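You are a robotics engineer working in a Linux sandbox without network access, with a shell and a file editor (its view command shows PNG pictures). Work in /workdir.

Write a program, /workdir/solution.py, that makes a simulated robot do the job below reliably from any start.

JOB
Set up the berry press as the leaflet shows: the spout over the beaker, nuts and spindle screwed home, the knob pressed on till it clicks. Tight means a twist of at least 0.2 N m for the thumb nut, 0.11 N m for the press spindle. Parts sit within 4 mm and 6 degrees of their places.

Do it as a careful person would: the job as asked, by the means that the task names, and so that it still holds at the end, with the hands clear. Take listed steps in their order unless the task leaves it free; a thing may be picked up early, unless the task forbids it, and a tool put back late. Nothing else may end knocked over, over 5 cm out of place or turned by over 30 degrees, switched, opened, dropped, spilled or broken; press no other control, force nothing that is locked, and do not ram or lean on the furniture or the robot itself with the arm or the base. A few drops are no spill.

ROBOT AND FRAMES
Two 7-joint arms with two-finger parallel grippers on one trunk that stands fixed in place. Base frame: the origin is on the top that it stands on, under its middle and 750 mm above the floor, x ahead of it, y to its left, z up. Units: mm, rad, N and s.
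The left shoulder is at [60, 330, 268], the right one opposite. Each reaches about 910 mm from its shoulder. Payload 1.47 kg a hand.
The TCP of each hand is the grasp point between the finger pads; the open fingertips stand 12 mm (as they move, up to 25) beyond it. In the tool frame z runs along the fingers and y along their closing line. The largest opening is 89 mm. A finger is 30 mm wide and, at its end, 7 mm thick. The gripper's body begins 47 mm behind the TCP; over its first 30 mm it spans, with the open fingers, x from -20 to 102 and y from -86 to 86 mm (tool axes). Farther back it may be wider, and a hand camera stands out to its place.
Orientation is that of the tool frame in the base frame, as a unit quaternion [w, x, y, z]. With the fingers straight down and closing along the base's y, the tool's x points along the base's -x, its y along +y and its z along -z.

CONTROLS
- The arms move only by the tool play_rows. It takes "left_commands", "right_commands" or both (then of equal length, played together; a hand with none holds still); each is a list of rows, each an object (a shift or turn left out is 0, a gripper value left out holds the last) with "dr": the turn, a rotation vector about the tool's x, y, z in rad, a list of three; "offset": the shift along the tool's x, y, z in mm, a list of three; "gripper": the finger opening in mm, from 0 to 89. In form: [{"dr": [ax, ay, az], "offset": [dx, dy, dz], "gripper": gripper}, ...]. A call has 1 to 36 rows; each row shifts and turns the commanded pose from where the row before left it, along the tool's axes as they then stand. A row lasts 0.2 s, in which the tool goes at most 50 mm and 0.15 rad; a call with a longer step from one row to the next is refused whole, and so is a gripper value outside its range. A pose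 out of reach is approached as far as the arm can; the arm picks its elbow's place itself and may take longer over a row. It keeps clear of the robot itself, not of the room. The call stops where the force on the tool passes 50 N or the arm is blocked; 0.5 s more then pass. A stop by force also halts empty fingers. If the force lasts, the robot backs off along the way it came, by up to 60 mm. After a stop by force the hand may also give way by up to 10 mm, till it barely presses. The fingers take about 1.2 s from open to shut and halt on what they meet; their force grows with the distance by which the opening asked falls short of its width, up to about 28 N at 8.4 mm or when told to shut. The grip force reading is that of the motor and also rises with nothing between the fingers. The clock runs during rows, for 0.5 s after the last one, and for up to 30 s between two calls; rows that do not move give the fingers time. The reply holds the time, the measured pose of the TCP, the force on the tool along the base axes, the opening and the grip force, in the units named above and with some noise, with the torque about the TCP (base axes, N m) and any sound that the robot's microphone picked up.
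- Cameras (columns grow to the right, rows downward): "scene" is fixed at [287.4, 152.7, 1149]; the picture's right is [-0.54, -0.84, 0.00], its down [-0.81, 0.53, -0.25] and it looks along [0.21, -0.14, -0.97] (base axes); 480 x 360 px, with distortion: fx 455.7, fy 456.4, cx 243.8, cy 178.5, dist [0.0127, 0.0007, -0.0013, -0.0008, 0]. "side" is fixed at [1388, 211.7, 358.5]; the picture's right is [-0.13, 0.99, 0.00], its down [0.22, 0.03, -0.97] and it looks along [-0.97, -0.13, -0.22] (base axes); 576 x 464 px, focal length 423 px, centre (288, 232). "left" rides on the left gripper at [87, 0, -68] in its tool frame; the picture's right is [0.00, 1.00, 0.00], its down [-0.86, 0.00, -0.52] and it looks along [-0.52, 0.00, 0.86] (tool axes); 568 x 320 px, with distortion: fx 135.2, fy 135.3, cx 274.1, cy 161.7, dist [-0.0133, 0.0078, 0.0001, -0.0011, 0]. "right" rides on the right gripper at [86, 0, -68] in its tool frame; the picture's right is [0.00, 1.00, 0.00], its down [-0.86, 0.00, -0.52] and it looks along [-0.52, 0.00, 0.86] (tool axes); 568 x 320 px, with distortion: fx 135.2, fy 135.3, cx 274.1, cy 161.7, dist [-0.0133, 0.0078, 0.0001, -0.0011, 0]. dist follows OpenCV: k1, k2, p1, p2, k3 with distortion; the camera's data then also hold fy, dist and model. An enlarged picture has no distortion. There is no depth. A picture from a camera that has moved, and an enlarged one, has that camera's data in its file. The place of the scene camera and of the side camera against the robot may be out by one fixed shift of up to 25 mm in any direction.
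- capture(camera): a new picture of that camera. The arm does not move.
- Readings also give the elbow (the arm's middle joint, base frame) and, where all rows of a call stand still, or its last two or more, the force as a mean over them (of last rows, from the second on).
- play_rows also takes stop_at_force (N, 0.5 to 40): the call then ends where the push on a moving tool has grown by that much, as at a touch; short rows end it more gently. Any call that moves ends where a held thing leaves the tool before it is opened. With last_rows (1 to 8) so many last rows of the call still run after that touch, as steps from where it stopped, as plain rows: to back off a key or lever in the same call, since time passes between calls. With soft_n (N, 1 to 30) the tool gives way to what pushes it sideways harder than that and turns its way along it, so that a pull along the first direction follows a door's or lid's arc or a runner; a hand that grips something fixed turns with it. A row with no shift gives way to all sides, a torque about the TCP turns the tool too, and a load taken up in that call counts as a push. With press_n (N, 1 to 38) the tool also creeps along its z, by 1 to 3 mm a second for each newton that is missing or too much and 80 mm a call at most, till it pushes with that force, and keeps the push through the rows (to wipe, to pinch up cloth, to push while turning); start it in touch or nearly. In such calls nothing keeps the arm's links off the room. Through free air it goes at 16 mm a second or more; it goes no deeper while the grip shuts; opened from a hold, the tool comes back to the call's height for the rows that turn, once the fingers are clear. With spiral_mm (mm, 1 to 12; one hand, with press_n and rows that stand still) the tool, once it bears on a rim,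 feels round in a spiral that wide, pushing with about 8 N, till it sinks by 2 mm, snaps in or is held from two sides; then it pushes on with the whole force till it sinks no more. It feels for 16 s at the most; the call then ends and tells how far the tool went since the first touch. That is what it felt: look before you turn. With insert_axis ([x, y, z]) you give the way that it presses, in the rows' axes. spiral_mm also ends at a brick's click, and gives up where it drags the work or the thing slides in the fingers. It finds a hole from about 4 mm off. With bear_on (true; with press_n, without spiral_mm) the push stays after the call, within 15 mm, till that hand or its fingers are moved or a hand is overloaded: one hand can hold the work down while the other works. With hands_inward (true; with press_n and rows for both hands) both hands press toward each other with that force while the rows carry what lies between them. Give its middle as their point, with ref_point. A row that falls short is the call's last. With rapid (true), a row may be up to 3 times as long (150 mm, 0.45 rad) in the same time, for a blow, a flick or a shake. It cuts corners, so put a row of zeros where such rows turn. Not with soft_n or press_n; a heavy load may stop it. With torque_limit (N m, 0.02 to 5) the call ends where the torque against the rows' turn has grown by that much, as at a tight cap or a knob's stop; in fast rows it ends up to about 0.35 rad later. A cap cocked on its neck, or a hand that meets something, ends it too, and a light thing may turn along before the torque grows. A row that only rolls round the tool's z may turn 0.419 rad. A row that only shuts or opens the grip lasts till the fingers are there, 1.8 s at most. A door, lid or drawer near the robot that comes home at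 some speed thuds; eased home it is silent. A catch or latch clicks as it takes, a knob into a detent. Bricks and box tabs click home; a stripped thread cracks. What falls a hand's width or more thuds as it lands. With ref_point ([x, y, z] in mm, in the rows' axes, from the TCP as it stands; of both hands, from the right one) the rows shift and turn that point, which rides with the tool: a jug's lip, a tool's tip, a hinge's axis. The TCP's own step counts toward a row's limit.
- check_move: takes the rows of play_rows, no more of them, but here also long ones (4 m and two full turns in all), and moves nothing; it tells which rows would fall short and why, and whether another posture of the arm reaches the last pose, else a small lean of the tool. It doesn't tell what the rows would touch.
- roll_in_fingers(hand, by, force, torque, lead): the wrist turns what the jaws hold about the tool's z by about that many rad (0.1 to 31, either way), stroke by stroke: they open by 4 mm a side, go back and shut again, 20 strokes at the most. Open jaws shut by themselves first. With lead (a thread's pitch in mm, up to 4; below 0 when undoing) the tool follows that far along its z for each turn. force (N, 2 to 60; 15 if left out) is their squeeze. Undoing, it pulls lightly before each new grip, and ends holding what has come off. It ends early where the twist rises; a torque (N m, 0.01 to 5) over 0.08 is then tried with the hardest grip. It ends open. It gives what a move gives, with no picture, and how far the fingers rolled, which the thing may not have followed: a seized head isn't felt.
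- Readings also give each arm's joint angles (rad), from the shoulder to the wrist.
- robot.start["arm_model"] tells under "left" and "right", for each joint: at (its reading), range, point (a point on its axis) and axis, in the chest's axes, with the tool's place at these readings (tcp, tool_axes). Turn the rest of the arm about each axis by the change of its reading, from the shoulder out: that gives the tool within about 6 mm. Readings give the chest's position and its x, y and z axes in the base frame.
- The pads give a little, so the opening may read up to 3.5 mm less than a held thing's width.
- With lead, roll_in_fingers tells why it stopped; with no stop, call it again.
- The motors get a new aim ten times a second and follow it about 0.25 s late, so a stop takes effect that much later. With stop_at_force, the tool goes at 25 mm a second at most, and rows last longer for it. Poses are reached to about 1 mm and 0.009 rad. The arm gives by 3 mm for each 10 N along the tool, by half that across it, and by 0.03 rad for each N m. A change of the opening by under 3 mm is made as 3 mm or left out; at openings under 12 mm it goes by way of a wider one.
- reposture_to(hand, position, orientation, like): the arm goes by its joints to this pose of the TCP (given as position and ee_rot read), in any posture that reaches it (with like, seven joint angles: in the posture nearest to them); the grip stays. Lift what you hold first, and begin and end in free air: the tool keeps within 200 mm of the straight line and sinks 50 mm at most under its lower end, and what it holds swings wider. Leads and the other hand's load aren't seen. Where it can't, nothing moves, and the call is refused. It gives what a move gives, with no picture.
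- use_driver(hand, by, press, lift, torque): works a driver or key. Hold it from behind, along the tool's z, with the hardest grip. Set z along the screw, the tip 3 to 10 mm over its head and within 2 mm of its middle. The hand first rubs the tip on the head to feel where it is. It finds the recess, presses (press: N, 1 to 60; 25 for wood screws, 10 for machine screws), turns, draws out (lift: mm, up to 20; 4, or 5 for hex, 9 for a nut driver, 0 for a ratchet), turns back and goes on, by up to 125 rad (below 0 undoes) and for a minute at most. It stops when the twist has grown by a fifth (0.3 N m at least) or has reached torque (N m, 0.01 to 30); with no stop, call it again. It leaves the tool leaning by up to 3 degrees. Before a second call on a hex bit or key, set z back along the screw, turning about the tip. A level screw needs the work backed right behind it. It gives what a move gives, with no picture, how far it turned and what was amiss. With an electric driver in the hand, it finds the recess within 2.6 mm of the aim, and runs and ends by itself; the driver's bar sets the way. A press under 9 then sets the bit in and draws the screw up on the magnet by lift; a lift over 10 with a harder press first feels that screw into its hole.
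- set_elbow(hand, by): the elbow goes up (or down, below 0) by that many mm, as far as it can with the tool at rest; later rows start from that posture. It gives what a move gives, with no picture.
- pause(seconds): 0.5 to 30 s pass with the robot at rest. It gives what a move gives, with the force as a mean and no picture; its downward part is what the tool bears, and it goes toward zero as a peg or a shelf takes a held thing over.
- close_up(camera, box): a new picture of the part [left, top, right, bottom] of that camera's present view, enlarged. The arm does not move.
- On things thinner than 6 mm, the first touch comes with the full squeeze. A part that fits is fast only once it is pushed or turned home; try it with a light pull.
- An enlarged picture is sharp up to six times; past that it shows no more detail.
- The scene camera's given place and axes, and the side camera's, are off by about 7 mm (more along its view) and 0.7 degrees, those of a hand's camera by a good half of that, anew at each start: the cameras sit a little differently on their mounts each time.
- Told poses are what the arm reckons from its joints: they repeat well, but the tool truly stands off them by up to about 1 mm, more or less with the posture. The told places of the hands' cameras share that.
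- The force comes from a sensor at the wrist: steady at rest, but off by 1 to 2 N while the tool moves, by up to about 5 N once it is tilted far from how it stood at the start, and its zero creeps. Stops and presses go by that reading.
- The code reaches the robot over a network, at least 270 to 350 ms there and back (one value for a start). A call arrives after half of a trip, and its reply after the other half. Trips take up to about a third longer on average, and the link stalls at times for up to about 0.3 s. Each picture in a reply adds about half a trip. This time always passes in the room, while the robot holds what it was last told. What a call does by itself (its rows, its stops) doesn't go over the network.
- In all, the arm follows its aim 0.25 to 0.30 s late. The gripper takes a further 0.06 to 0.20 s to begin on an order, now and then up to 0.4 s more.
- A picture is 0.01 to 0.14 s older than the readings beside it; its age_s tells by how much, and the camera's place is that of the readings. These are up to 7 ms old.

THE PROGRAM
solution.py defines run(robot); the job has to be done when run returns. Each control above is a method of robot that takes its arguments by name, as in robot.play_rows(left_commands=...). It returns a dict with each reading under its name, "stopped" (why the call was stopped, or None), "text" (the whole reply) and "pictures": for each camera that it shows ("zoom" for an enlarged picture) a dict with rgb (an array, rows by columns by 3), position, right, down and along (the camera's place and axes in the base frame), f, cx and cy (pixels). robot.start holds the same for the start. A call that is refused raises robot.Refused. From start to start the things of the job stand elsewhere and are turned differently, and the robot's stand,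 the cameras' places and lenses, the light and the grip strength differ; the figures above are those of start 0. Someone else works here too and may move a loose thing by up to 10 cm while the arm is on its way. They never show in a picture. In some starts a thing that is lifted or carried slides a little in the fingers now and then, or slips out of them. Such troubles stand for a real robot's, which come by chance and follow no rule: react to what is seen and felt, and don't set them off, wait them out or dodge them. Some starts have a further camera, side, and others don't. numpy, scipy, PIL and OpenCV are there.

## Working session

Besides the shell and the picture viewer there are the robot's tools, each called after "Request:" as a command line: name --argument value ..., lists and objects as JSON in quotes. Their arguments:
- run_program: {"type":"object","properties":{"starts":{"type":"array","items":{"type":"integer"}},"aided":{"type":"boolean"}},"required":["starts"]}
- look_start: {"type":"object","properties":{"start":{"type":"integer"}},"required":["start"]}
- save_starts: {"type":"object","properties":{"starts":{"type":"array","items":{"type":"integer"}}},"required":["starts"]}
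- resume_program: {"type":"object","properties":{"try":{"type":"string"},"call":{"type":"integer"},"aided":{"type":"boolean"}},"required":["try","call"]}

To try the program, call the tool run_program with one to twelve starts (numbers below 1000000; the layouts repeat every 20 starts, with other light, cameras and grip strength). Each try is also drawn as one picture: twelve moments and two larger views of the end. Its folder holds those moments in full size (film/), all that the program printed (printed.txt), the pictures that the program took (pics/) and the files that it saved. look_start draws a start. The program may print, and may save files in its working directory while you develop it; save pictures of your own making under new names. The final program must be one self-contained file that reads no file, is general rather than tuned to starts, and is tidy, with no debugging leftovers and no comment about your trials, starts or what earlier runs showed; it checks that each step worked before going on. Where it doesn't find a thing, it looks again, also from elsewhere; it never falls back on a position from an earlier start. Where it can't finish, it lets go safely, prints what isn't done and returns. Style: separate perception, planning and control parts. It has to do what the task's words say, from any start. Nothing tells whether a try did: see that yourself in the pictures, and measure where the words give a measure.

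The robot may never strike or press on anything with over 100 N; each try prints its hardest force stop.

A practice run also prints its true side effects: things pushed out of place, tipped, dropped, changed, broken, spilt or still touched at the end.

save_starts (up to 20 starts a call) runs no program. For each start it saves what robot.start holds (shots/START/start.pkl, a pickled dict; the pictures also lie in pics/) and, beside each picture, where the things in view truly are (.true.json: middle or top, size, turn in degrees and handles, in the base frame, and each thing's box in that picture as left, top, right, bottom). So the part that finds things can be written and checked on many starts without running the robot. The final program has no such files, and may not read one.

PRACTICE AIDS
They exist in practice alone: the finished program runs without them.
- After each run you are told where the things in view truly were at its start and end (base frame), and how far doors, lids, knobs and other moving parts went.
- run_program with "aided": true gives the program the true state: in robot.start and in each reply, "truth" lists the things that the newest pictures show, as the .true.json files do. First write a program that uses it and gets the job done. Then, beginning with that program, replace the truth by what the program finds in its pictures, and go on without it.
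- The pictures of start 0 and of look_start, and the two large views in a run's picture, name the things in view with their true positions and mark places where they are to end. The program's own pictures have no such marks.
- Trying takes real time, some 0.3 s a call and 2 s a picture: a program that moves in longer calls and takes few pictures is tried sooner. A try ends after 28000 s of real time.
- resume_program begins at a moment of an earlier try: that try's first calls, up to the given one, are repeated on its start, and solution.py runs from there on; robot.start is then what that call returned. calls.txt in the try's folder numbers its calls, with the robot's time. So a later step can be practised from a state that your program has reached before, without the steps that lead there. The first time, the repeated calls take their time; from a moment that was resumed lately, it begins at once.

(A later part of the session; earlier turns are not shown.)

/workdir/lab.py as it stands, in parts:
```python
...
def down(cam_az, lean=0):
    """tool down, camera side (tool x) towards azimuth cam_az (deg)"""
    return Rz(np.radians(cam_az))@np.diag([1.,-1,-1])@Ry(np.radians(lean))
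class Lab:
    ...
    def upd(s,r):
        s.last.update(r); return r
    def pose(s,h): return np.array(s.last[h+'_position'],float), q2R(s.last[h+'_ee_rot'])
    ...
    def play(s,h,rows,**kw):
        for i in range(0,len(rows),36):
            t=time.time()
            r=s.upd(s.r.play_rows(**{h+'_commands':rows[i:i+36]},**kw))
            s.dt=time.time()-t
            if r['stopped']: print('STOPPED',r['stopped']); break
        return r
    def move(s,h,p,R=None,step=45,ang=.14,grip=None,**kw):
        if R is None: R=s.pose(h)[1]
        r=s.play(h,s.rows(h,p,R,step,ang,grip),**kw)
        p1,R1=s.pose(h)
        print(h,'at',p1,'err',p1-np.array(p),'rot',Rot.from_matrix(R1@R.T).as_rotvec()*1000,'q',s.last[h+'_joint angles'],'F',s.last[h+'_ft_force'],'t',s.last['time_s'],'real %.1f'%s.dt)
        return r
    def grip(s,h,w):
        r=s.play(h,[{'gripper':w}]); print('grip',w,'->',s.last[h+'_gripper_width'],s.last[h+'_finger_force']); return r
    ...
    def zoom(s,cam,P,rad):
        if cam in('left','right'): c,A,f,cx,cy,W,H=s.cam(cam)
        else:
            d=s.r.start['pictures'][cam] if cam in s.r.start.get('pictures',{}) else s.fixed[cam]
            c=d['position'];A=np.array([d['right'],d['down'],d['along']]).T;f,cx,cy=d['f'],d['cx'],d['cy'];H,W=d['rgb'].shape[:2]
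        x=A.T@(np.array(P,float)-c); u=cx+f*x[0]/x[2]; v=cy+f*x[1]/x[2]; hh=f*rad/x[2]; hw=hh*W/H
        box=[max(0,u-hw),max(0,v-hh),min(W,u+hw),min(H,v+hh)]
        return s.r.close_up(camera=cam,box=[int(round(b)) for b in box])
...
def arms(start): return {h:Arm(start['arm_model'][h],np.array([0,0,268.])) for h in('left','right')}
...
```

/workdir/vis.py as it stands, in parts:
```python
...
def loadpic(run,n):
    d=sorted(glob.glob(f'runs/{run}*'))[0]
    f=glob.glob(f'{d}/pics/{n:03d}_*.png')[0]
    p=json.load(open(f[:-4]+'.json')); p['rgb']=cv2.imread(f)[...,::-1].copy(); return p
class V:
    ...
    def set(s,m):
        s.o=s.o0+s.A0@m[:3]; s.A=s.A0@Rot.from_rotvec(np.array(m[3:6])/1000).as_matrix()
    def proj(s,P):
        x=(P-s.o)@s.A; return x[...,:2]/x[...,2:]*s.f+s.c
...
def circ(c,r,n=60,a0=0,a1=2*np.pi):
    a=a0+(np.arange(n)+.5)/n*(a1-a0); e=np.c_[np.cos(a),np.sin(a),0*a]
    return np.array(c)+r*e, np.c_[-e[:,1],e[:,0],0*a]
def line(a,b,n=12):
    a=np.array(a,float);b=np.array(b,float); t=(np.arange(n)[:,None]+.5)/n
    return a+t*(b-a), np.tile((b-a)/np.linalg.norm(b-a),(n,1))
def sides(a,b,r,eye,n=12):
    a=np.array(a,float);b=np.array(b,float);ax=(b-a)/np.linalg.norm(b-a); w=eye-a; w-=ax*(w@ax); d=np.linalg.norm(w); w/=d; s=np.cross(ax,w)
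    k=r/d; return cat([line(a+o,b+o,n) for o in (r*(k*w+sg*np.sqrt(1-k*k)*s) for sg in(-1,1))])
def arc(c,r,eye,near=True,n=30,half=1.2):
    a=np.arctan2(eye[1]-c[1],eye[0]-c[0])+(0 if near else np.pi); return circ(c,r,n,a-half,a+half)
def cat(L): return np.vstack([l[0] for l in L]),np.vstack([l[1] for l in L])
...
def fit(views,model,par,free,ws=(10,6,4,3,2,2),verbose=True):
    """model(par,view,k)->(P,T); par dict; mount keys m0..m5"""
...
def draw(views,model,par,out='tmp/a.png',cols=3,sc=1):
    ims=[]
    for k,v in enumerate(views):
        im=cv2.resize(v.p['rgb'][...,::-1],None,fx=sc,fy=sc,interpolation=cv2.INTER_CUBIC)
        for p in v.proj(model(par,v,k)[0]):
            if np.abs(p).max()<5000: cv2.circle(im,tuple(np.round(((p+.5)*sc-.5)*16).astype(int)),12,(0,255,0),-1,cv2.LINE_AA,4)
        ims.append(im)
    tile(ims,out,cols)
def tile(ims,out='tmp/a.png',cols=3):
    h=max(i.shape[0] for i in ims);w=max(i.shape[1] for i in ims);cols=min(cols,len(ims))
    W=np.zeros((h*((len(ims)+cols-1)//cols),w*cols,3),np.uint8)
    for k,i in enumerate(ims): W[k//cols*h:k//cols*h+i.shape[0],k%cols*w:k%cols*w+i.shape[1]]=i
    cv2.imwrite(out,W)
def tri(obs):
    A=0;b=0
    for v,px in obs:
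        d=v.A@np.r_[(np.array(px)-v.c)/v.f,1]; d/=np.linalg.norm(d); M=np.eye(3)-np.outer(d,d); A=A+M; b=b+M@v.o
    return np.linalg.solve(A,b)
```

View /workdir/tmp/a.png

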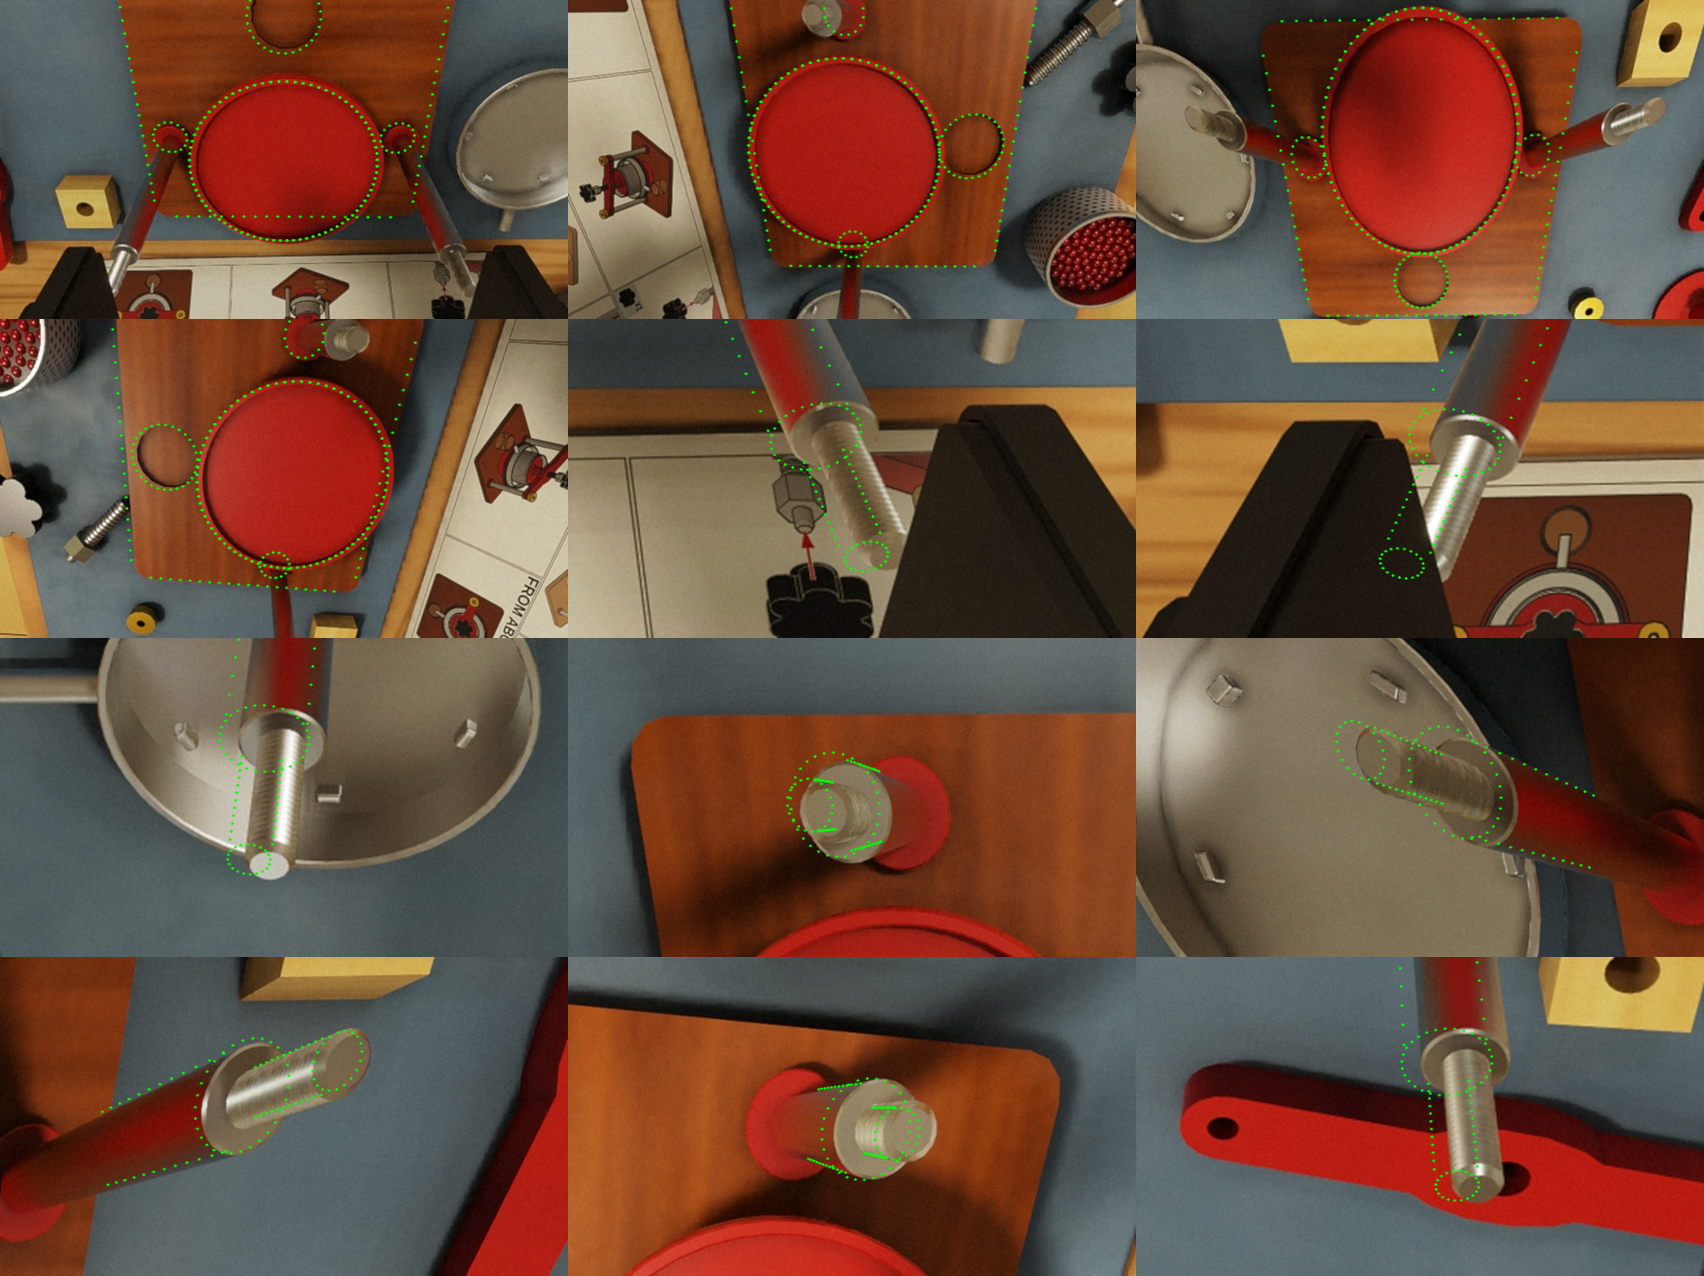

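```bash
cd /workdir; cat > m2.py <<'E'
from vis import *
from scipy.optimize import least_squares
ns=(23,29,35,41,24,25,30,31,36,37,42,43)
vs=[V(loadpic('004',n)) for n in ns]
def P(k,x,y): return k,np.array([x-568*(k%3),y-319*(k//3)],float)
obs=[(P(6,269,866),'t-'),(P(7,821,807),'t+'),(P(8,1380,761),'t-'),(P(9,341,1061),'t+'),(P(10,912,1132),'t-'),(P(11,1477,1189),'t+'),
 (P(6,283,736),'s-'),(P(7,847,812),'s+'),(P(9,242,1098),'s+'),(P(10,880,1129),'s-'),(P(11,1465,1058),'s+'),(P(4,832,433),'s-'),(P(5,1473,447),'s+'),
 (P(1,973,144),'r'),(P(2,1422,280),'r'),(P(3,166,456),'r')]
def res(x):
    c=np.array([x[0],x[1],0]);u=np.array([np.cos(x[2]),np.sin(x[2]),0]);w=np.cross(Z,u)
    F={'t-':c-u*x[3]+Z*x[4],'t+':c+u*x[3]+Z*x[4],'s-':c-u*x[3]+Z*x[5],'s+':c+u*x[3]+Z*x[5],'r':c-w*x[6]+Z*x[7]}
    r=[]
    for (k,p),n in obs: vs[k].set(x[8:]); r+=list(vs[k].proj(F[n])-p)
    return np.r_[r,x[8:11]/4,x[11:]/7,(x[4]-189)*3]
s=least_squares(res,[396.6,71.3,.785,87,189,163,95,29,0,0,0,0,0,0]);x=s.x;print(x,s.fun)
def model(p,v,k):
    c=np.array([p['x'],p['y'],0]);a=np.radians(p['yaw']);u=np.array([np.cos(a),np.sin(a),0]);w=np.cross(Z,u);L=[]
    if k<4:
        L.append(circ(c+Z*p['zd'],p['rd'],80))
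        L.append(circ(c+Z*p['zd'],p['ri'],80))
        L.append(circ(c-w*p['vr']+Z*p['zb'],p['rr'],30))
        for sg in(-1,1):
            L.append(line(c+sg*u*p['bu']+Z*p['zb']+w*(p['b1']-12),c+sg*u*p['bu']+Z*p['zb']-w*(p['b0']-12),20))
            L.append(circ(c+sg*u*p['h']+Z*p['zc'],p['rc'],16))
        L.append(line(c+u*95+Z*p['zb']+w*p['b1'],c-u*95+Z*p['zb']+w*p['b1'],20))
        L.append(line(c+u*95+Z*p['zb']-w*p['b0'],c-u*95+Z*p['zb']-w*p['b0'],20))
    else:
        sg=-1 if k%2==0 else 1; s=c+sg*u*p['h']
        L.append(circ(s+Z*p['zs'],p['rp'],30)); L.append(circ(s+Z*p['zt'],p['rt'],20))
        L.append(sides(s+Z*100,s+Z*160,p['rp2'],v.o)); L.append(sides(s+Z*166,s+Z*186,p['rs'],v.o))
    return cat(L)
p=dict(x=x[0],y=x[1],yaw=np.degrees(x[2]),zd=74,rd=67,ri=63.5,vr=x[6],zb=28,rr=24,bu=112,b1=76,b0=128,h=x[3],zc=35,rc=13,zs=x[5],rp=7.5,rp2=7.5,zt=189,rt=3,rs=4)
M=[f'm{i}' for i in range(6)]; free=[k for k in p if k!='zt']; p.update(zip(M,x[8:]))
p=fit(vs,model,p,free,ws=(4,4,3))
p=fit(vs,model,p,free+M,ws=(4,3,3,2,2,2))
draw(vs,model,p)
E
python3 m2.py
```

```text
[395.87  71.73   0.78  88.22 188.98 161.    96.31  23.98  -1.62   1.16  -1.87   7.16  -5.32   8.28] [-1.73 -1.52  2.    1.56 -0.96 -1.87  1.99 -0.25 -1.39 -0.31  2.69 -1.22 -1.88  3.25 -0.47 -1.49  0.33  2.09 -4.63  1.19  1.04  1.68  0.05 -1.34  1.93 -1.69 -0.47 -0.08  0.7   2.54  1.7  -0.13 -0.41
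  0.29 -0.47  1.02 -0.76  1.18 -0.06]
{'x': 395.9, 'y': 71.7, 'yaw': 44.7, 'zd': 75.46, 'rd': 67.14, 'ri': 63.36, 'vr': 95.01, 'zb': 26.15, 'rr': 24.43, 'bu': 113.1, 'b1': 78.72, 'b0': 128.06, 'h': 88.27, 'zc': 35.37, 'rc': 13.78, 'zs': 161.52, 'rp': 7.57, 'rp2': 7.56, 'rt': 2.98, 'rs': 4.04} rms 0.3842583104564367 inl 0.766248574686431
{'x': 395.79, 'y': 71.33, 'yaw': 45.04, 'zd': 76.16, 'rd': 67.09, 'ri': 63.12, 'vr': 94.55, 'zb': 28.49, 'rr': 24.16, 'bu': 112.03, 'b1': 77.49, 'b0': 126.96, 'h': 87.93, 'zc': 36.56, 'rc': 13.87, 'zs': 161.59, 'rp': 7.53, 'rp2': 7.49, 'rt': 2.96, 'rs': 4.01, 'm0': -2.62, 'm1': 0.19, 'm2': -1.38, 'm3': 3.42, 'm4': -0.6, 'm5': 5.08} rms 0.24595946099773808 inl 0.9070847851335656
```

View /workdir/tmp/a.png

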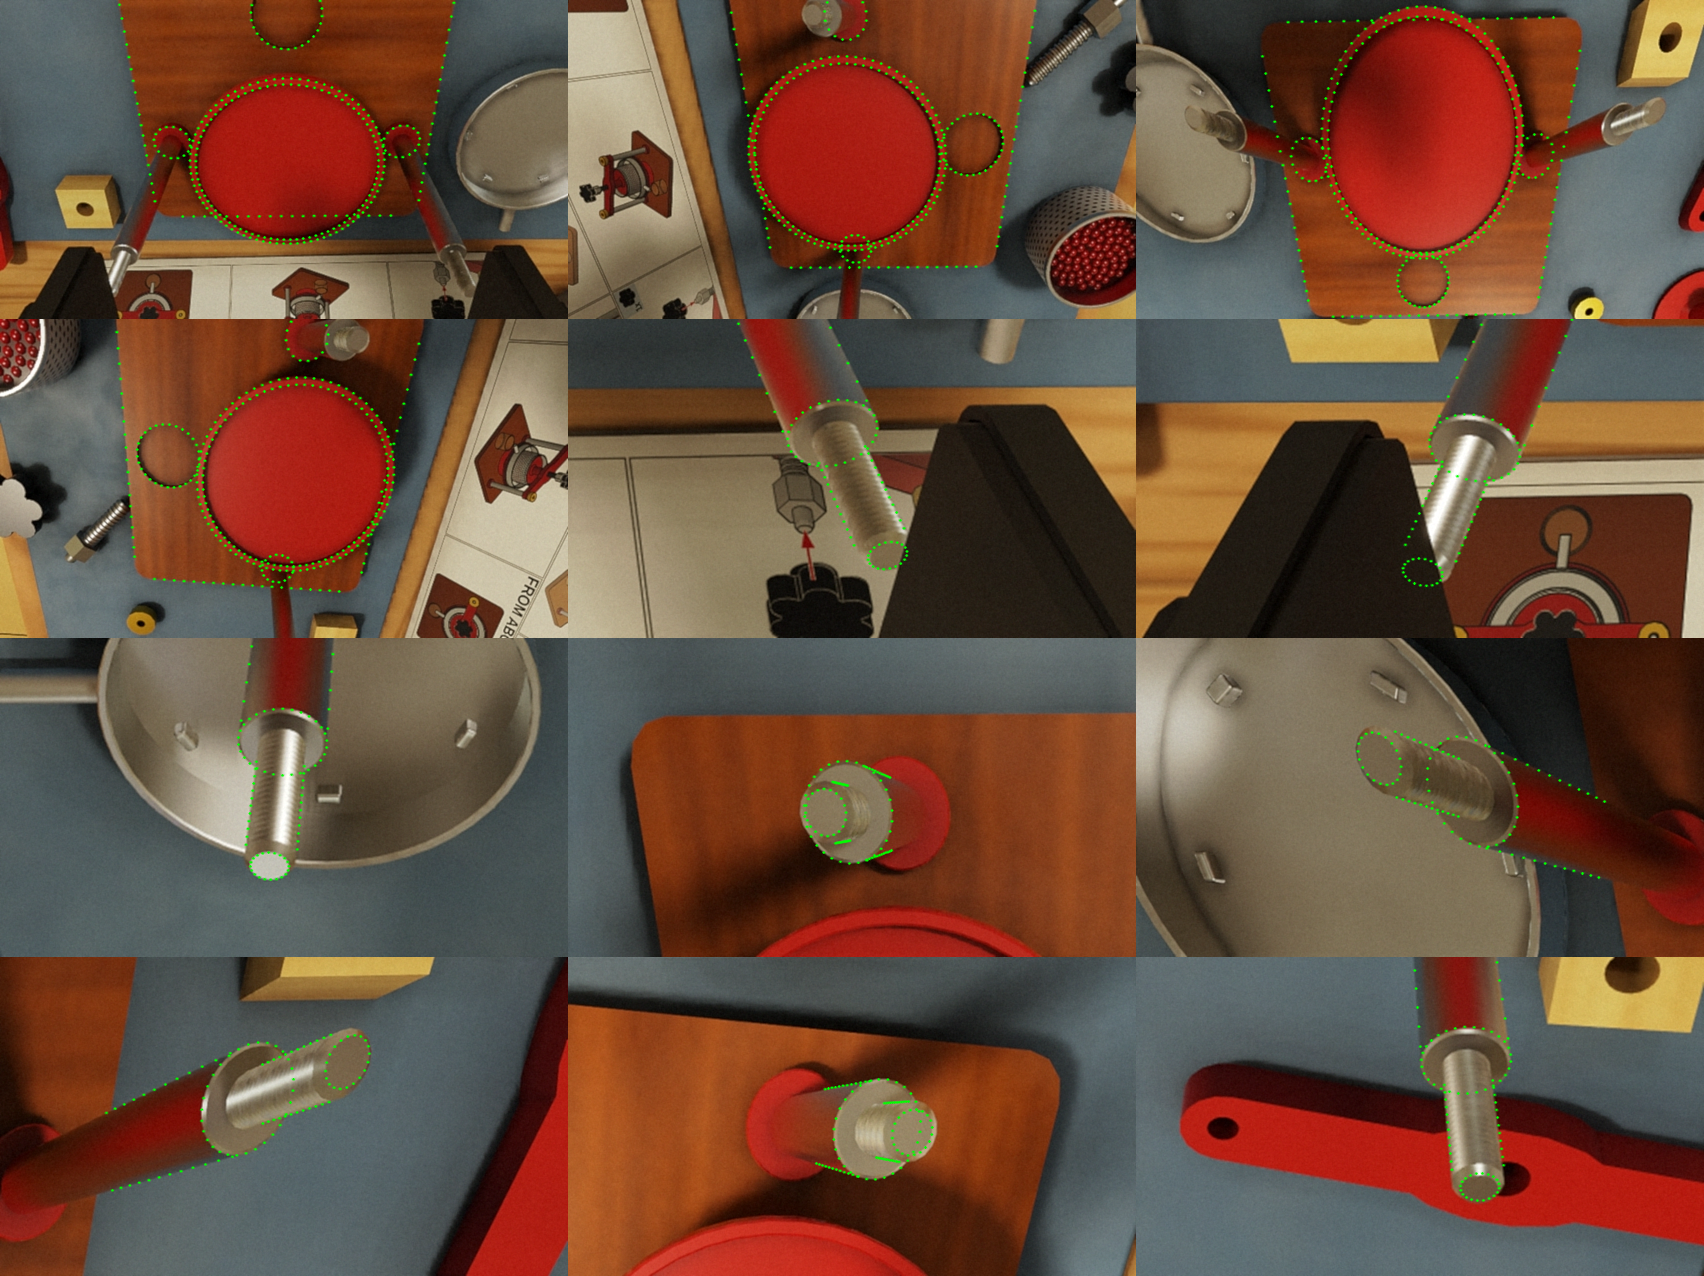

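```bash
cd /workdir; ls runs/004_start0/pics/1*.png; cat > m3.py <<'E'
from vis import *
MM=dict(m0=-2.62,m1=.19,m2=-1.38,m3=3.42,m4=-.6,m5=5.08)
ims=[]
def go(ns,model,p,free=None,ws=(8,6,4,3,2,2),show=(0,1,2)):
    vs=[V(loadpic('004',n)) for n in ns]; free=free or list(p); p.update(MM)
    p=fit(vs,model,p,['x','y'],ws=(10,8,6),verbose=False)
    p=fit(vs,model,p,free,ws=ws); draw([vs[i] for i in show],model,p,'tmp/t.png'); ims.append(cv2.imread('tmp/t.png')); return p,vs
def C(p,z): return np.array([p['x'],p['y'],z])
def pan(p,v,k):
    a=np.radians(p['yaw']);d=np.array([np.cos(a),np.sin(a),0])
    return cat([circ(C(p,p['z']),p['ro'],80),circ(C(p,p['z']),p['ri'],80),sides(C(p,p['zs'])+d*66,C(p,p['zs2'])+d*90,p['rs'],v.o),
       line(C(p,p['zs2']+3)+d*p['L']+np.cross(Z,d)*2,C(p,p['zs2']+3)+d*p['L']-np.cross(Z,d)*2,4)])
p,vs=go((48,51,53),pan,dict(x=255.6,y=-63.6,z=36,ro=62,ri=59,yaw=135,zs=20,zs2=20,rs=5,L=92),ws=(3,3,2,2))
for pts in ([(265,55),(898,86),(1493,190)],[(216,118),(824,111),(1474,122)]):
    q=tri([(v,(x-570*i,y)) for i,(v,(x,y)) in enumerate(zip(vs,pts))]); print('lug',q,np.linalg.norm(q[:2]-C(p,0)[:2]))
def basket(p,v,k): return cat([circ(C(p,p['z']),p['ro'],80),circ(C(p,p['z']),p['ri'],80),arc(C(p,p['z0']),p['ro'],v.o),arc(C(p,p['zb']),p['ri'],v.o,False)])
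go((59,61,64),basket,dict(x=479,y=-131,z=72,ro=44.5,ri=41.5,z0=12,zb=48))
def beaker(p,v,k): return cat([circ(C(p,p['z']),p['ro'],80),circ(C(p,p['z']),p['ri'],80),arc(C(p,p['z0']),p['ro'],v.o),arc(C(p,p['zb']),p['ri'],v.o,False)])
go((69,72,74),beaker,dict(x=366,y=-248,z=52,ro=23,ri=20,z0=12,zb=16))
def knob(p,v,k):
    L=[]
    for i in range(6):
        a=np.radians(p['yaw']+60*i); L.append(circ(C(p,p['z'])+p['d']*np.array([np.cos(a),np.sin(a),0]),p['r'],12,a-1.3,a+1.3))
        if np.cos(a-np.arctan2(v.o[1]-p['y'],v.o[0]-p['x']))>.5: L.append(circ(C(p,p['z0'])+p['d']*np.array([np.cos(a),np.sin(a),0]),p['r'],8,a-.7,a+.7))
    return cat(L)
go((90,92,95),knob,dict(x=590,y=-52,z=38,yaw=-42,d=17.5,r=8.5,z0=22))
def nut(p,v,k): return cat([circ(C(p,p['z']),p['ro'],50),circ(C(p,p['z']),p['ri'],20),arc(C(p,p['z0']),p['ro'],v.o)])
ns=[int(f.split('/')[-1][:3]) for f in sorted(glob.glob('runs/004_start0/pics/1*.png'))]
go(ns,nut,dict(x=602,y=98,z=28,ro=14,ri=4,z0=16))
tile(ims,'tmp/a.png',1)
vs=[V(loadpic('004',n),np.array(list(MM.values()))) for n in (80,82,85)]
def T(pts): return tri([(v,(x-570*i,y-963)) for i,(v,(x,y)) in enumerate(zip(vs,pts))])
print('pin',T([(167,1066),(939,1016),(1546,1190)]),'tip',T([(394,1181),(795,1208),(1320,1056)]))
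E
python3 m3.py
```

```text
runs/004_start0/pics/100_zoom.png
runs/004_start0/pics/102_zoom.png
runs/004_start0/pics/105_zoom.png
{'x': 255.49, 'y': -62.68, 'z': 35.42, 'ro': 61.74, 'ri': 59.02, 'yaw': 135.63, 'zs': 21.8, 'zs2': 20.25, 'rs': 4.51, 'L': 91.76} rms 0.24332135611438435 inl 0.9330855018587361
lug [299.15 -47.71 -30.99] 46.15780346256166
lug [258.64 -18.98 -20.65] 43.81317512710535
{'x': 478.83, 'y': -130.23, 'z': 71.09, 'ro': 45.06, 'ri': 41.88, 'z0': 15.09, 'zb': 46.93} rms 0.2704151113524551 inl 0.873581847649919
{'x': 366.28, 'y': -247.8, 'z': 52.36, 'ro': 22.98, 'ri': 19.91, 'z0': 14.54, 'zb': 16.63} rms 0.23058330391694823 inl 0.8699029126213592
{'x': 590.39, 'y': -52.02, 'z': 38.16, 'yaw': -42.68, 'd': 18.13, 'r': 8.49, 'z0': 23.41} rms 0.28944133838951397 inl 0.7426900584795322
{'x': 601.25, 'y': 99.21, 'z': 28.58, 'ro': 13.68, 'ri': 4.18, 'z0': 17.56} rms 0.30917069824268834 inl 0.7564575645756457
pin [599.26  10.65  26.23] tip [522.97   8.34  21.01]
```

View /workdir/tmp/a.png

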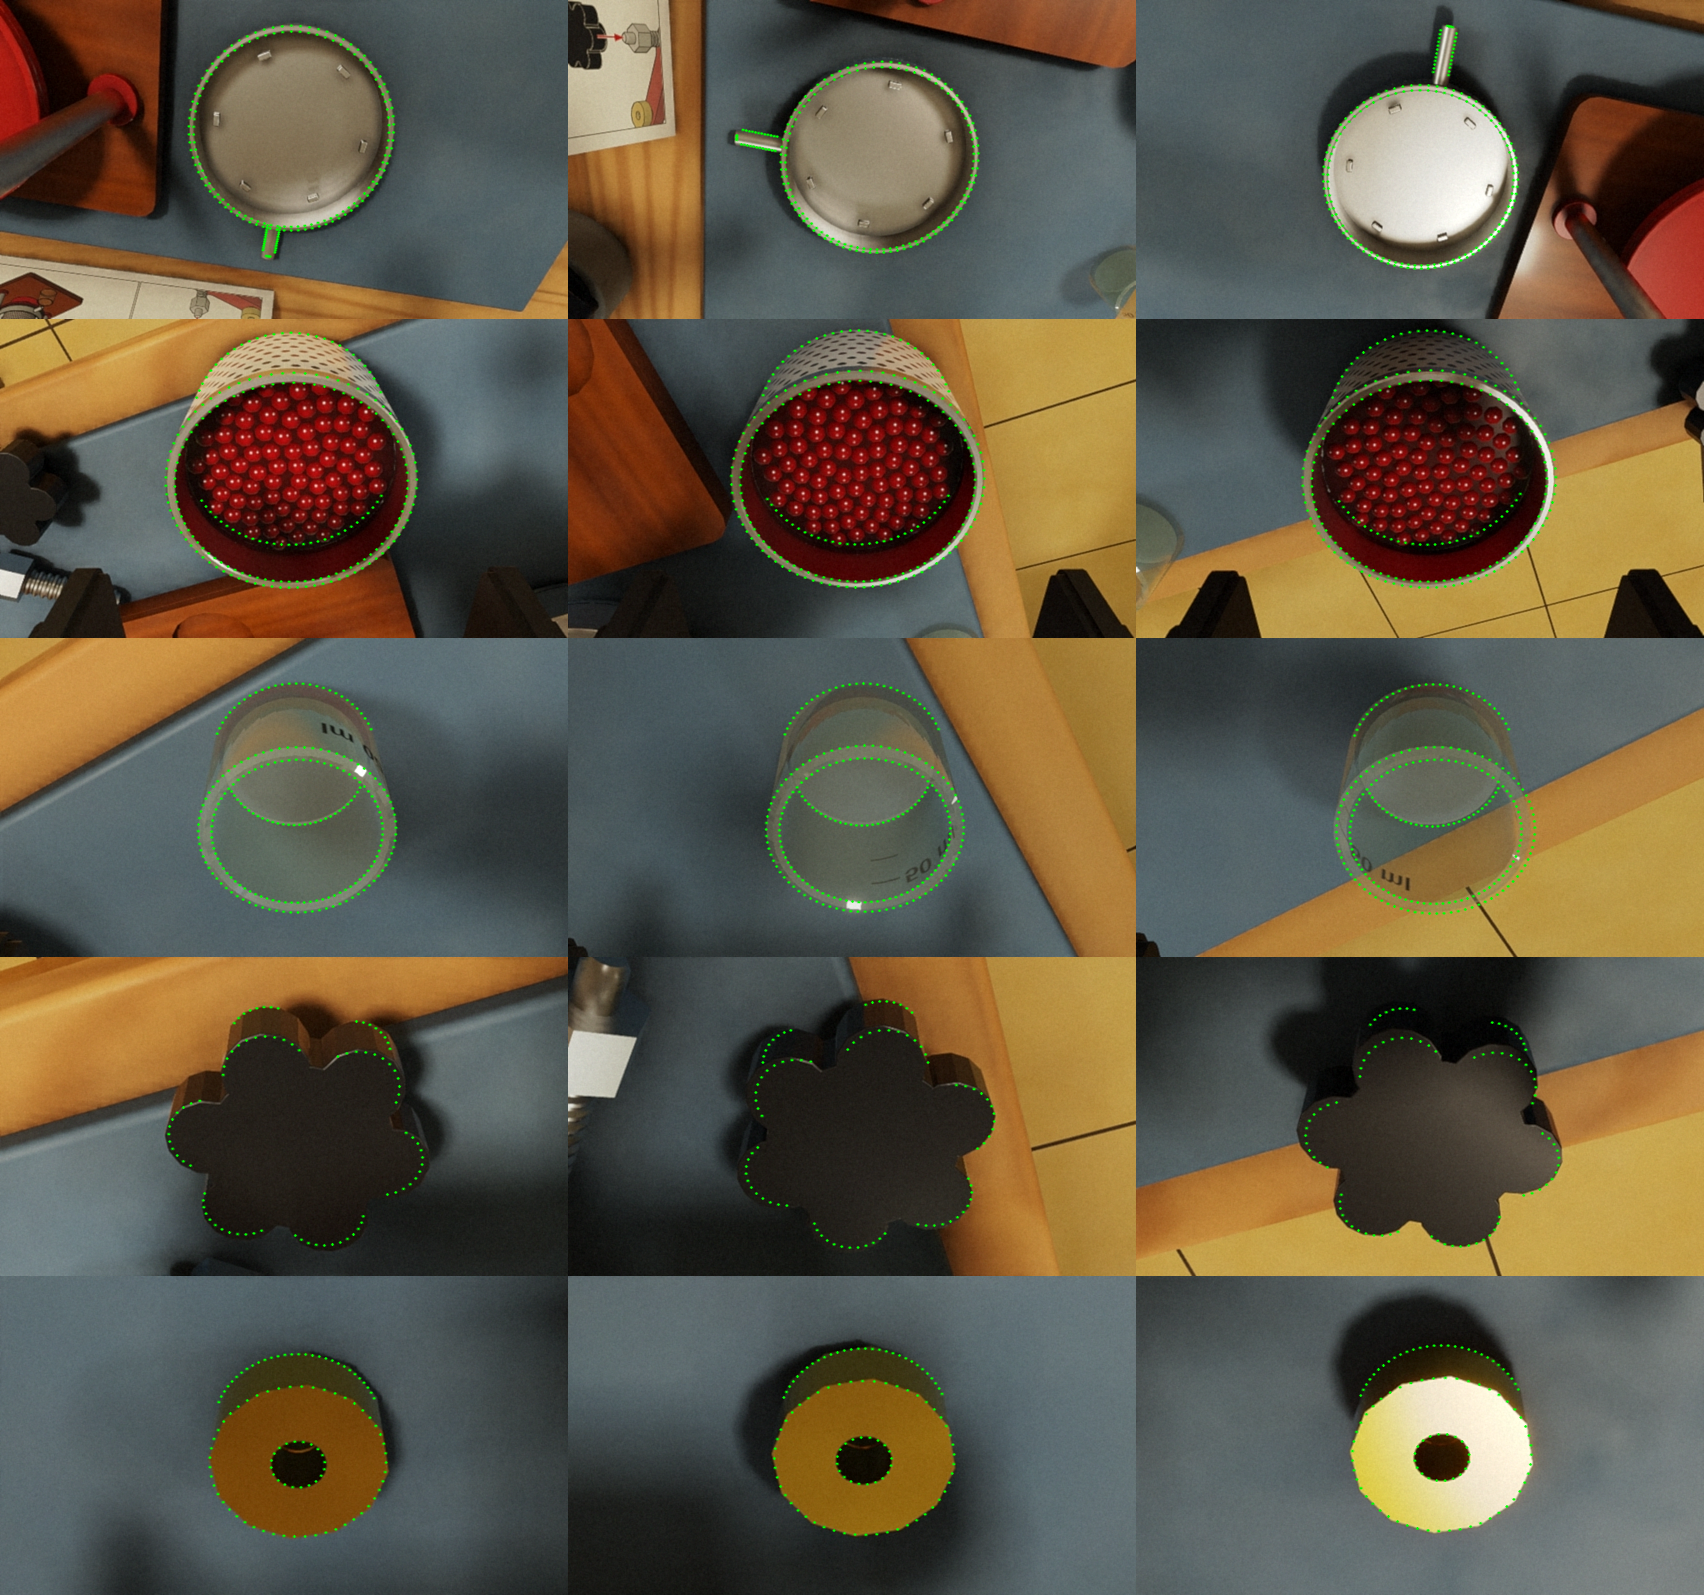

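```bash
cd /workdir; cat >> lab.py <<'E'
Z=np.array([0,0,1.]);U=np.array([1,1,0])/2**.5;VV=np.array([-1,1,0])/2**.5
AX=np.array([396.3,70.7,0])
def tip(w): return 12+np.sqrt(55**2-(w/2-9)**2)-42
def truth(L,name,k=0): return [t for t in L.last['truth'] if t['name']==name][k]
def tr(L,*names):
    for t in L.last['truth']:
        if t['name'] in names: print('   TRUE',{k:v for k,v in t.items() if k not in('size','box')})
def show(r,h):
    print('  '+' | '.join(l for l in r['text'].split('\n') if not l.startswith(('chest','right' if h=='left' else 'left')) and 'elbow' not in l and 'angles' not in l))
def fine(L,h,p,R,n=3):
    for i in range(n):
        p0,R0=L.pose(h)
        if np.linalg.norm(p0-p)<.35 and np.linalg.norm(Rot.from_matrix(R0@R.T).as_rotvec())<.004: break
        L.move(h,p,R)
def dirv(az): return np.array([np.cos(np.radians(az)),np.sin(np.radians(az)),0])
Lab.fine=fine
E
cat > solution.py <<'E'
import os,sys,time
sys.path.insert(0,'/workdir')
from lab import *
def run(robot):
    L=Lab(robot);A=arms(robot.start);h='left'
    T={t['name']:t for t in robot.start['truth']}
    L.go(A,'right',[450,-520,380],down(-20))
    L.go(A,h,[450,300,380],down(-20))
    for az in (-45,45,-135):
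        L.go(A,h,AX+Z*280-dirv(az)*20,down(az))
        L.zoom(h,AX+Z*70-VV*20,125)
        for sg in(-1,1): L.zoom(h,AX+U*sg*88+Z*175,25)
    p=AX+Z*260;R=down(-45)
    L.go(A,h,p,R)
    for i in range(4): L.move(h,p,R)
    for d in (.2,.4,.6,.8,1.,1.,1.,.5,0,0,0): L.move(h,p+[d,0,0],R)
    for i in range(4):
        r=L.play(h,[{'offset':[0,.25,0]}]); print(r[h+'_position'],r[h+'_ee_rot'])
    for i in range(3):
        r=L.play(h,[{},{}]); print(r[h+'_position'],r[h+'_ee_rot'])
    for d in (-20,20,-20,20): 
        L.move(h,p+[0,0,d],R,step=10); r=L.upd(robot.pause(seconds=.5)); print('  pause',r[h+'_position'],r[h+'_ee_rot'])
    B=AX+U*178+VV*55
    for name,P,rad in (('block',B+Z*30,45),('beam',[549,286,26],100),('plate',[686,177,35],55)):
        P=np.array(P,float)
        L.go(A,h,[P[0],P[1],260],down(-20))
        for az in (-100,-20,60):
            L.move(h,[P[0],P[1],P[2]+110],down(az))
            L.zoom(h,P,rad)
        L.move(h,[P[0],P[1],260])
    def pick(P,az,w0,w):
        P=np.array(P,float);R=down(az)
        L.go(A,h,[P[0],P[1],300],R); L.move(h,P+Z*60,R,grip=w0); L.fine(h,P+Z*60,R,1)
        show(L.move(h,P,R,step=15),h); show(L.grip(h,w),h); L.zoom(h,P+Z*-15,75)
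        show(L.move(h,P+Z*40,R,step=15),h); show(L.upd(robot.pause(seconds=1)),h); L.move(h,[P[0],P[1],300],R)
    def place(P,az,w0,name):
        P=np.array(P,float);R=down(az)
        L.go(A,h,[P[0],P[1],300],R); L.move(h,P+Z*12,R); L.fine(h,P+Z*12,R,2)
        L.zoom(h,P+Z*-15,75); L.zoom('side',P-Z*20,75); tr(L,name)
        show(L.move(h,P-Z*8,R,step=2,stop_at_force=5),h); L.zoom(h,P+Z*-15,75); tr(L,name)
        show(L.grip(h,w0),h); L.move(h,[P[0],P[1],300],R); L.zoom('side',P-Z*20,75); tr(L,name)
    pick([366,-248,12+18+tip(46)],-45,70,36); place(AX-VV*95+Z*(24+18+tip(46)),-45,62,'juice beaker')
    c=np.array([255.6,-63.6,0]); pick(c-VV*60+Z*(21+tip(5)),-135,24,0); place(AX+VV*60+Z*(72+9+tip(5)),45,20,'juice pan')
    pick(np.array([479,-131,0])+VV*42.1+Z*(55+tip(6)),-135,24,0); place(AX+VV*42.1+Z*(75+43+tip(6)),-135,20,'currant basket')
    pick([686,177,12+20+tip(22)],-45,50,0); place(AX+Z*(113+20+tip(22)),-45,36,'pressing plate')
E
```

```text
(no output)
```

Request:
run_program --starts '[0]' --aided true

```text
start 0: the program ran to its end; ended at 218 s after 149 calls; force stops 0; side effects: none; picture: runs/005_start0/film.png
truly, at the start (base frame, mm): juice beaker middle [366.0, -248.0, 32.0], turned -33.0 degrees; juice pan middle [245.0, -53.0, 24.0], turned -135.0 degrees; currant basket middle [479.0, -131.0, 42.0], turned -125.0 degrees; pressing plate middle [686.0, 177.0, 30.0], turned -23.0 degrees; cross beam middle [549.0, 286.0, 19.0], turned 126.0 degrees; thumb nut middle [602.0, 98.0, 20.0], turned 153.0 degrees; thumb nut middle [701.0, 295.0, 20.0], turned 25.0 degrees; press spindle middle [561.0, 8.0, 22.0], turned 91.0 degrees; star knob middle [590.0, -52.0, 25.0], turned -42.0 degrees; nutcracker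 lever middle [190.0, 723.0, 218.0], turned to 95.0 degrees (shut 95.0, open 0.0); spinner lid middle [503.0, 649.0, 156.0], turned to -0.0 degrees (shut 0.0, open 100.0); spinner basket middle [499.0, 654.0, 80.0], turned to -0.0 degrees (shut 0.0, open 360.0); salad spinner middle [500.0, 667.0, 79.0], turned 45.0 degrees; nutcracker middle [269.0, 828.0, 41.0], turned 143.0 degrees; walnut middle [90.0, 674.0, 20.0], turned 46.0 degrees; walnut middle [62.0, 650.0, 20.0], turned 47.0 degrees
truly, at the end (base frame, mm): juice beaker middle [464.0, 3.0, 44.0], turned -32.0 degrees; juice pan middle [407.0, 59.0, 84.0], turned 46.0 degrees; currant basket middle [474.0, -125.0, 42.0], turned -124.0 degrees; pressing plate middle [742.0, 201.0, 30.0], turned -20.0 degrees; cross beam middle [549.0, 286.0, 19.0], turned 126.0 degrees; thumb nut middle [602.0, 98.0, 20.0], turned 153.0 degrees; thumb nut middle [701.0, 295.0, 20.0], turned 25.0 degrees; press spindle middle [561.0, 8.0, 22.0], turned 91.0 degrees; star knob middle [590.0, -52.0, 25.0], turned -42.0 degrees; press stand middle [414.0, 53.0, 101.0], turned 45.0 degrees; press work board middle [435.0, 32.0, 17.0], turned 45.0 degrees; press leaflet middle [226.0, 242.0, 133.0], turned 46.0 degrees
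truly, parts that move: nutcracker lever turns from 95 (shut) to 0 (open) degrees: 95 at the start, 95 to 95 on the way, 95 at the end; spinner lid turns from 0 (shut) to 100 (open) degrees: -0 at the start, -0 to -0 on the way, -0 at the end; spinner basket turns from 0 (shut) to 360 (open) degrees: -0 at the start, -0 to -0 on the way, -0 at the end
 joints allow a turn about the tool's z of: [2.793, -4.014]
  time_s: 201.5 | left_position: [685.6, 176.9, 96.5] | left_ee_rot: [0.001, 0.924, -0.382, 0.0] | left_ft_force: [-0.2, -0.5, 0.2] | left_mean force: [-0.25, -0.5, 0.25] | left_ft_torque: [0.09, -0.03, 0.0] | left_gripper_width: 0.0 | left_finger_force: 21.3
left at [686.8 176.7 300.3] err [ 0.8 -0.3  0.3] rot [ 2.61  1.08 -6.8 ] q [0.234, 0.71, 0.014, 0.82, -0.01, 1.614, -0.548] F [-0.7, -0.1, 0.1] t 203.3 real 2.4
ik [ 0.66 -0.18 -0.    2.03  0.    1.29 -0.13] 5.872084408680957e-06 1.9857378908135798e-08
reposture None [396.0, 71.1, 299.8] [0.634, -0.188, 0.021, 2.037, 0.005, 1.29, -0.133] 205.7 3.0893735885620117
left at [396.7  71.3 170.5] err [0.4  0.6  0.54] rot [-0.32  4.46  1.36] q [0.62, -0.075, 0.033, 2.3, 0.007, 0.92, -0.134] F [-0.3, -0.3, 0.4] t 207.2 real 2.3
left at [396.1  70.3 169.4] err [-0.2  -0.4  -0.56] rot [ 6.31 -0.45 -6.8 ] q [0.623, -0.073, 0.037, 2.3, -0.003, 0.918, -0.129] F [-0.3, -0.1, 0.5] t 209.1 real 2.1
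left at [396.1  70.6 170.5] err [-0.2  -0.1   0.54] rot [-0.32  4.46  1.36] q [0.621, -0.075, 0.035, 2.3, 0.007, 0.92, -0.131] F [-0.2, -0.3, 0.5] t 210.1 real 1.4
   TRUE {'name': 'pressing plate', 'centre': [742.0, 201.0, 30.0], 'yaw': -20.0, 'tilt': 0, 'foot_top_z': [12.0, 48.0]}
left at [396.5  70.3 149. ] err [ 0.2  -0.4  -0.96] rot [-5.99 -4.01  1.36] q [0.62, -0.045, 0.037, 2.337, 0.005, 0.845, -0.131] F [-0.4, -0.3, 0.3] t 214.0 real 4.0
  time_s: 214.0 | left_position: [396.5, 70.3, 149.0] | left_ee_rot: [0.002, 0.924, -0.382, 0.003] | left_ft_force: [-0.4, -0.3, 0.3] | left_ft_torque: [0.05, -0.06, 0.0] | left_gripper_width: 0.0 | left_finger_force: 21.5 | left joints allow a turn about the tool's z of: [2.793, -3.142]
   TRUE {'name': 'pressing plate', 'centre': [742.0, 201.0, 30.0], 'yaw': -20.0, 'tilt': 0, 'foot_top_z': [12.0, 48.0]}
grip 36 -> 36.0 0.0
  time_s: 216.0 | left_position: [396.5, 70.3, 149.2] | left_ee_rot: [0.002, 0.924, -0.382, 0.003] | left_ft_force: [-0.2, -0.2, 0.6] | left_mean force: [-0.32, -0.29, 0.5] | left_ft_torque: [0.04, -0.03, 0.0] | left_gripper_width: 36.0 | left_finger_force: 0.0 | left joints allow a turn about the tool's z of: [2.793, -3.142]
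left at [395.   70.9 299.5] err [-1.3  0.2 -0.5] rot [ 4.01 -5.99  1.36] q [0.607, -0.19, 0.049, 2.039, 0.003, 1.29, -0.129] F [-0.2, -0.5, 0.2] t 217.7 real 1.9
   TRUE {'name': 'pressing plate', 'centre': [742.0, 201.0, 30.0], 'yaw': -20.0, 'tilt': 0, 'foot_top_z': [12.0, 48.0]}
```

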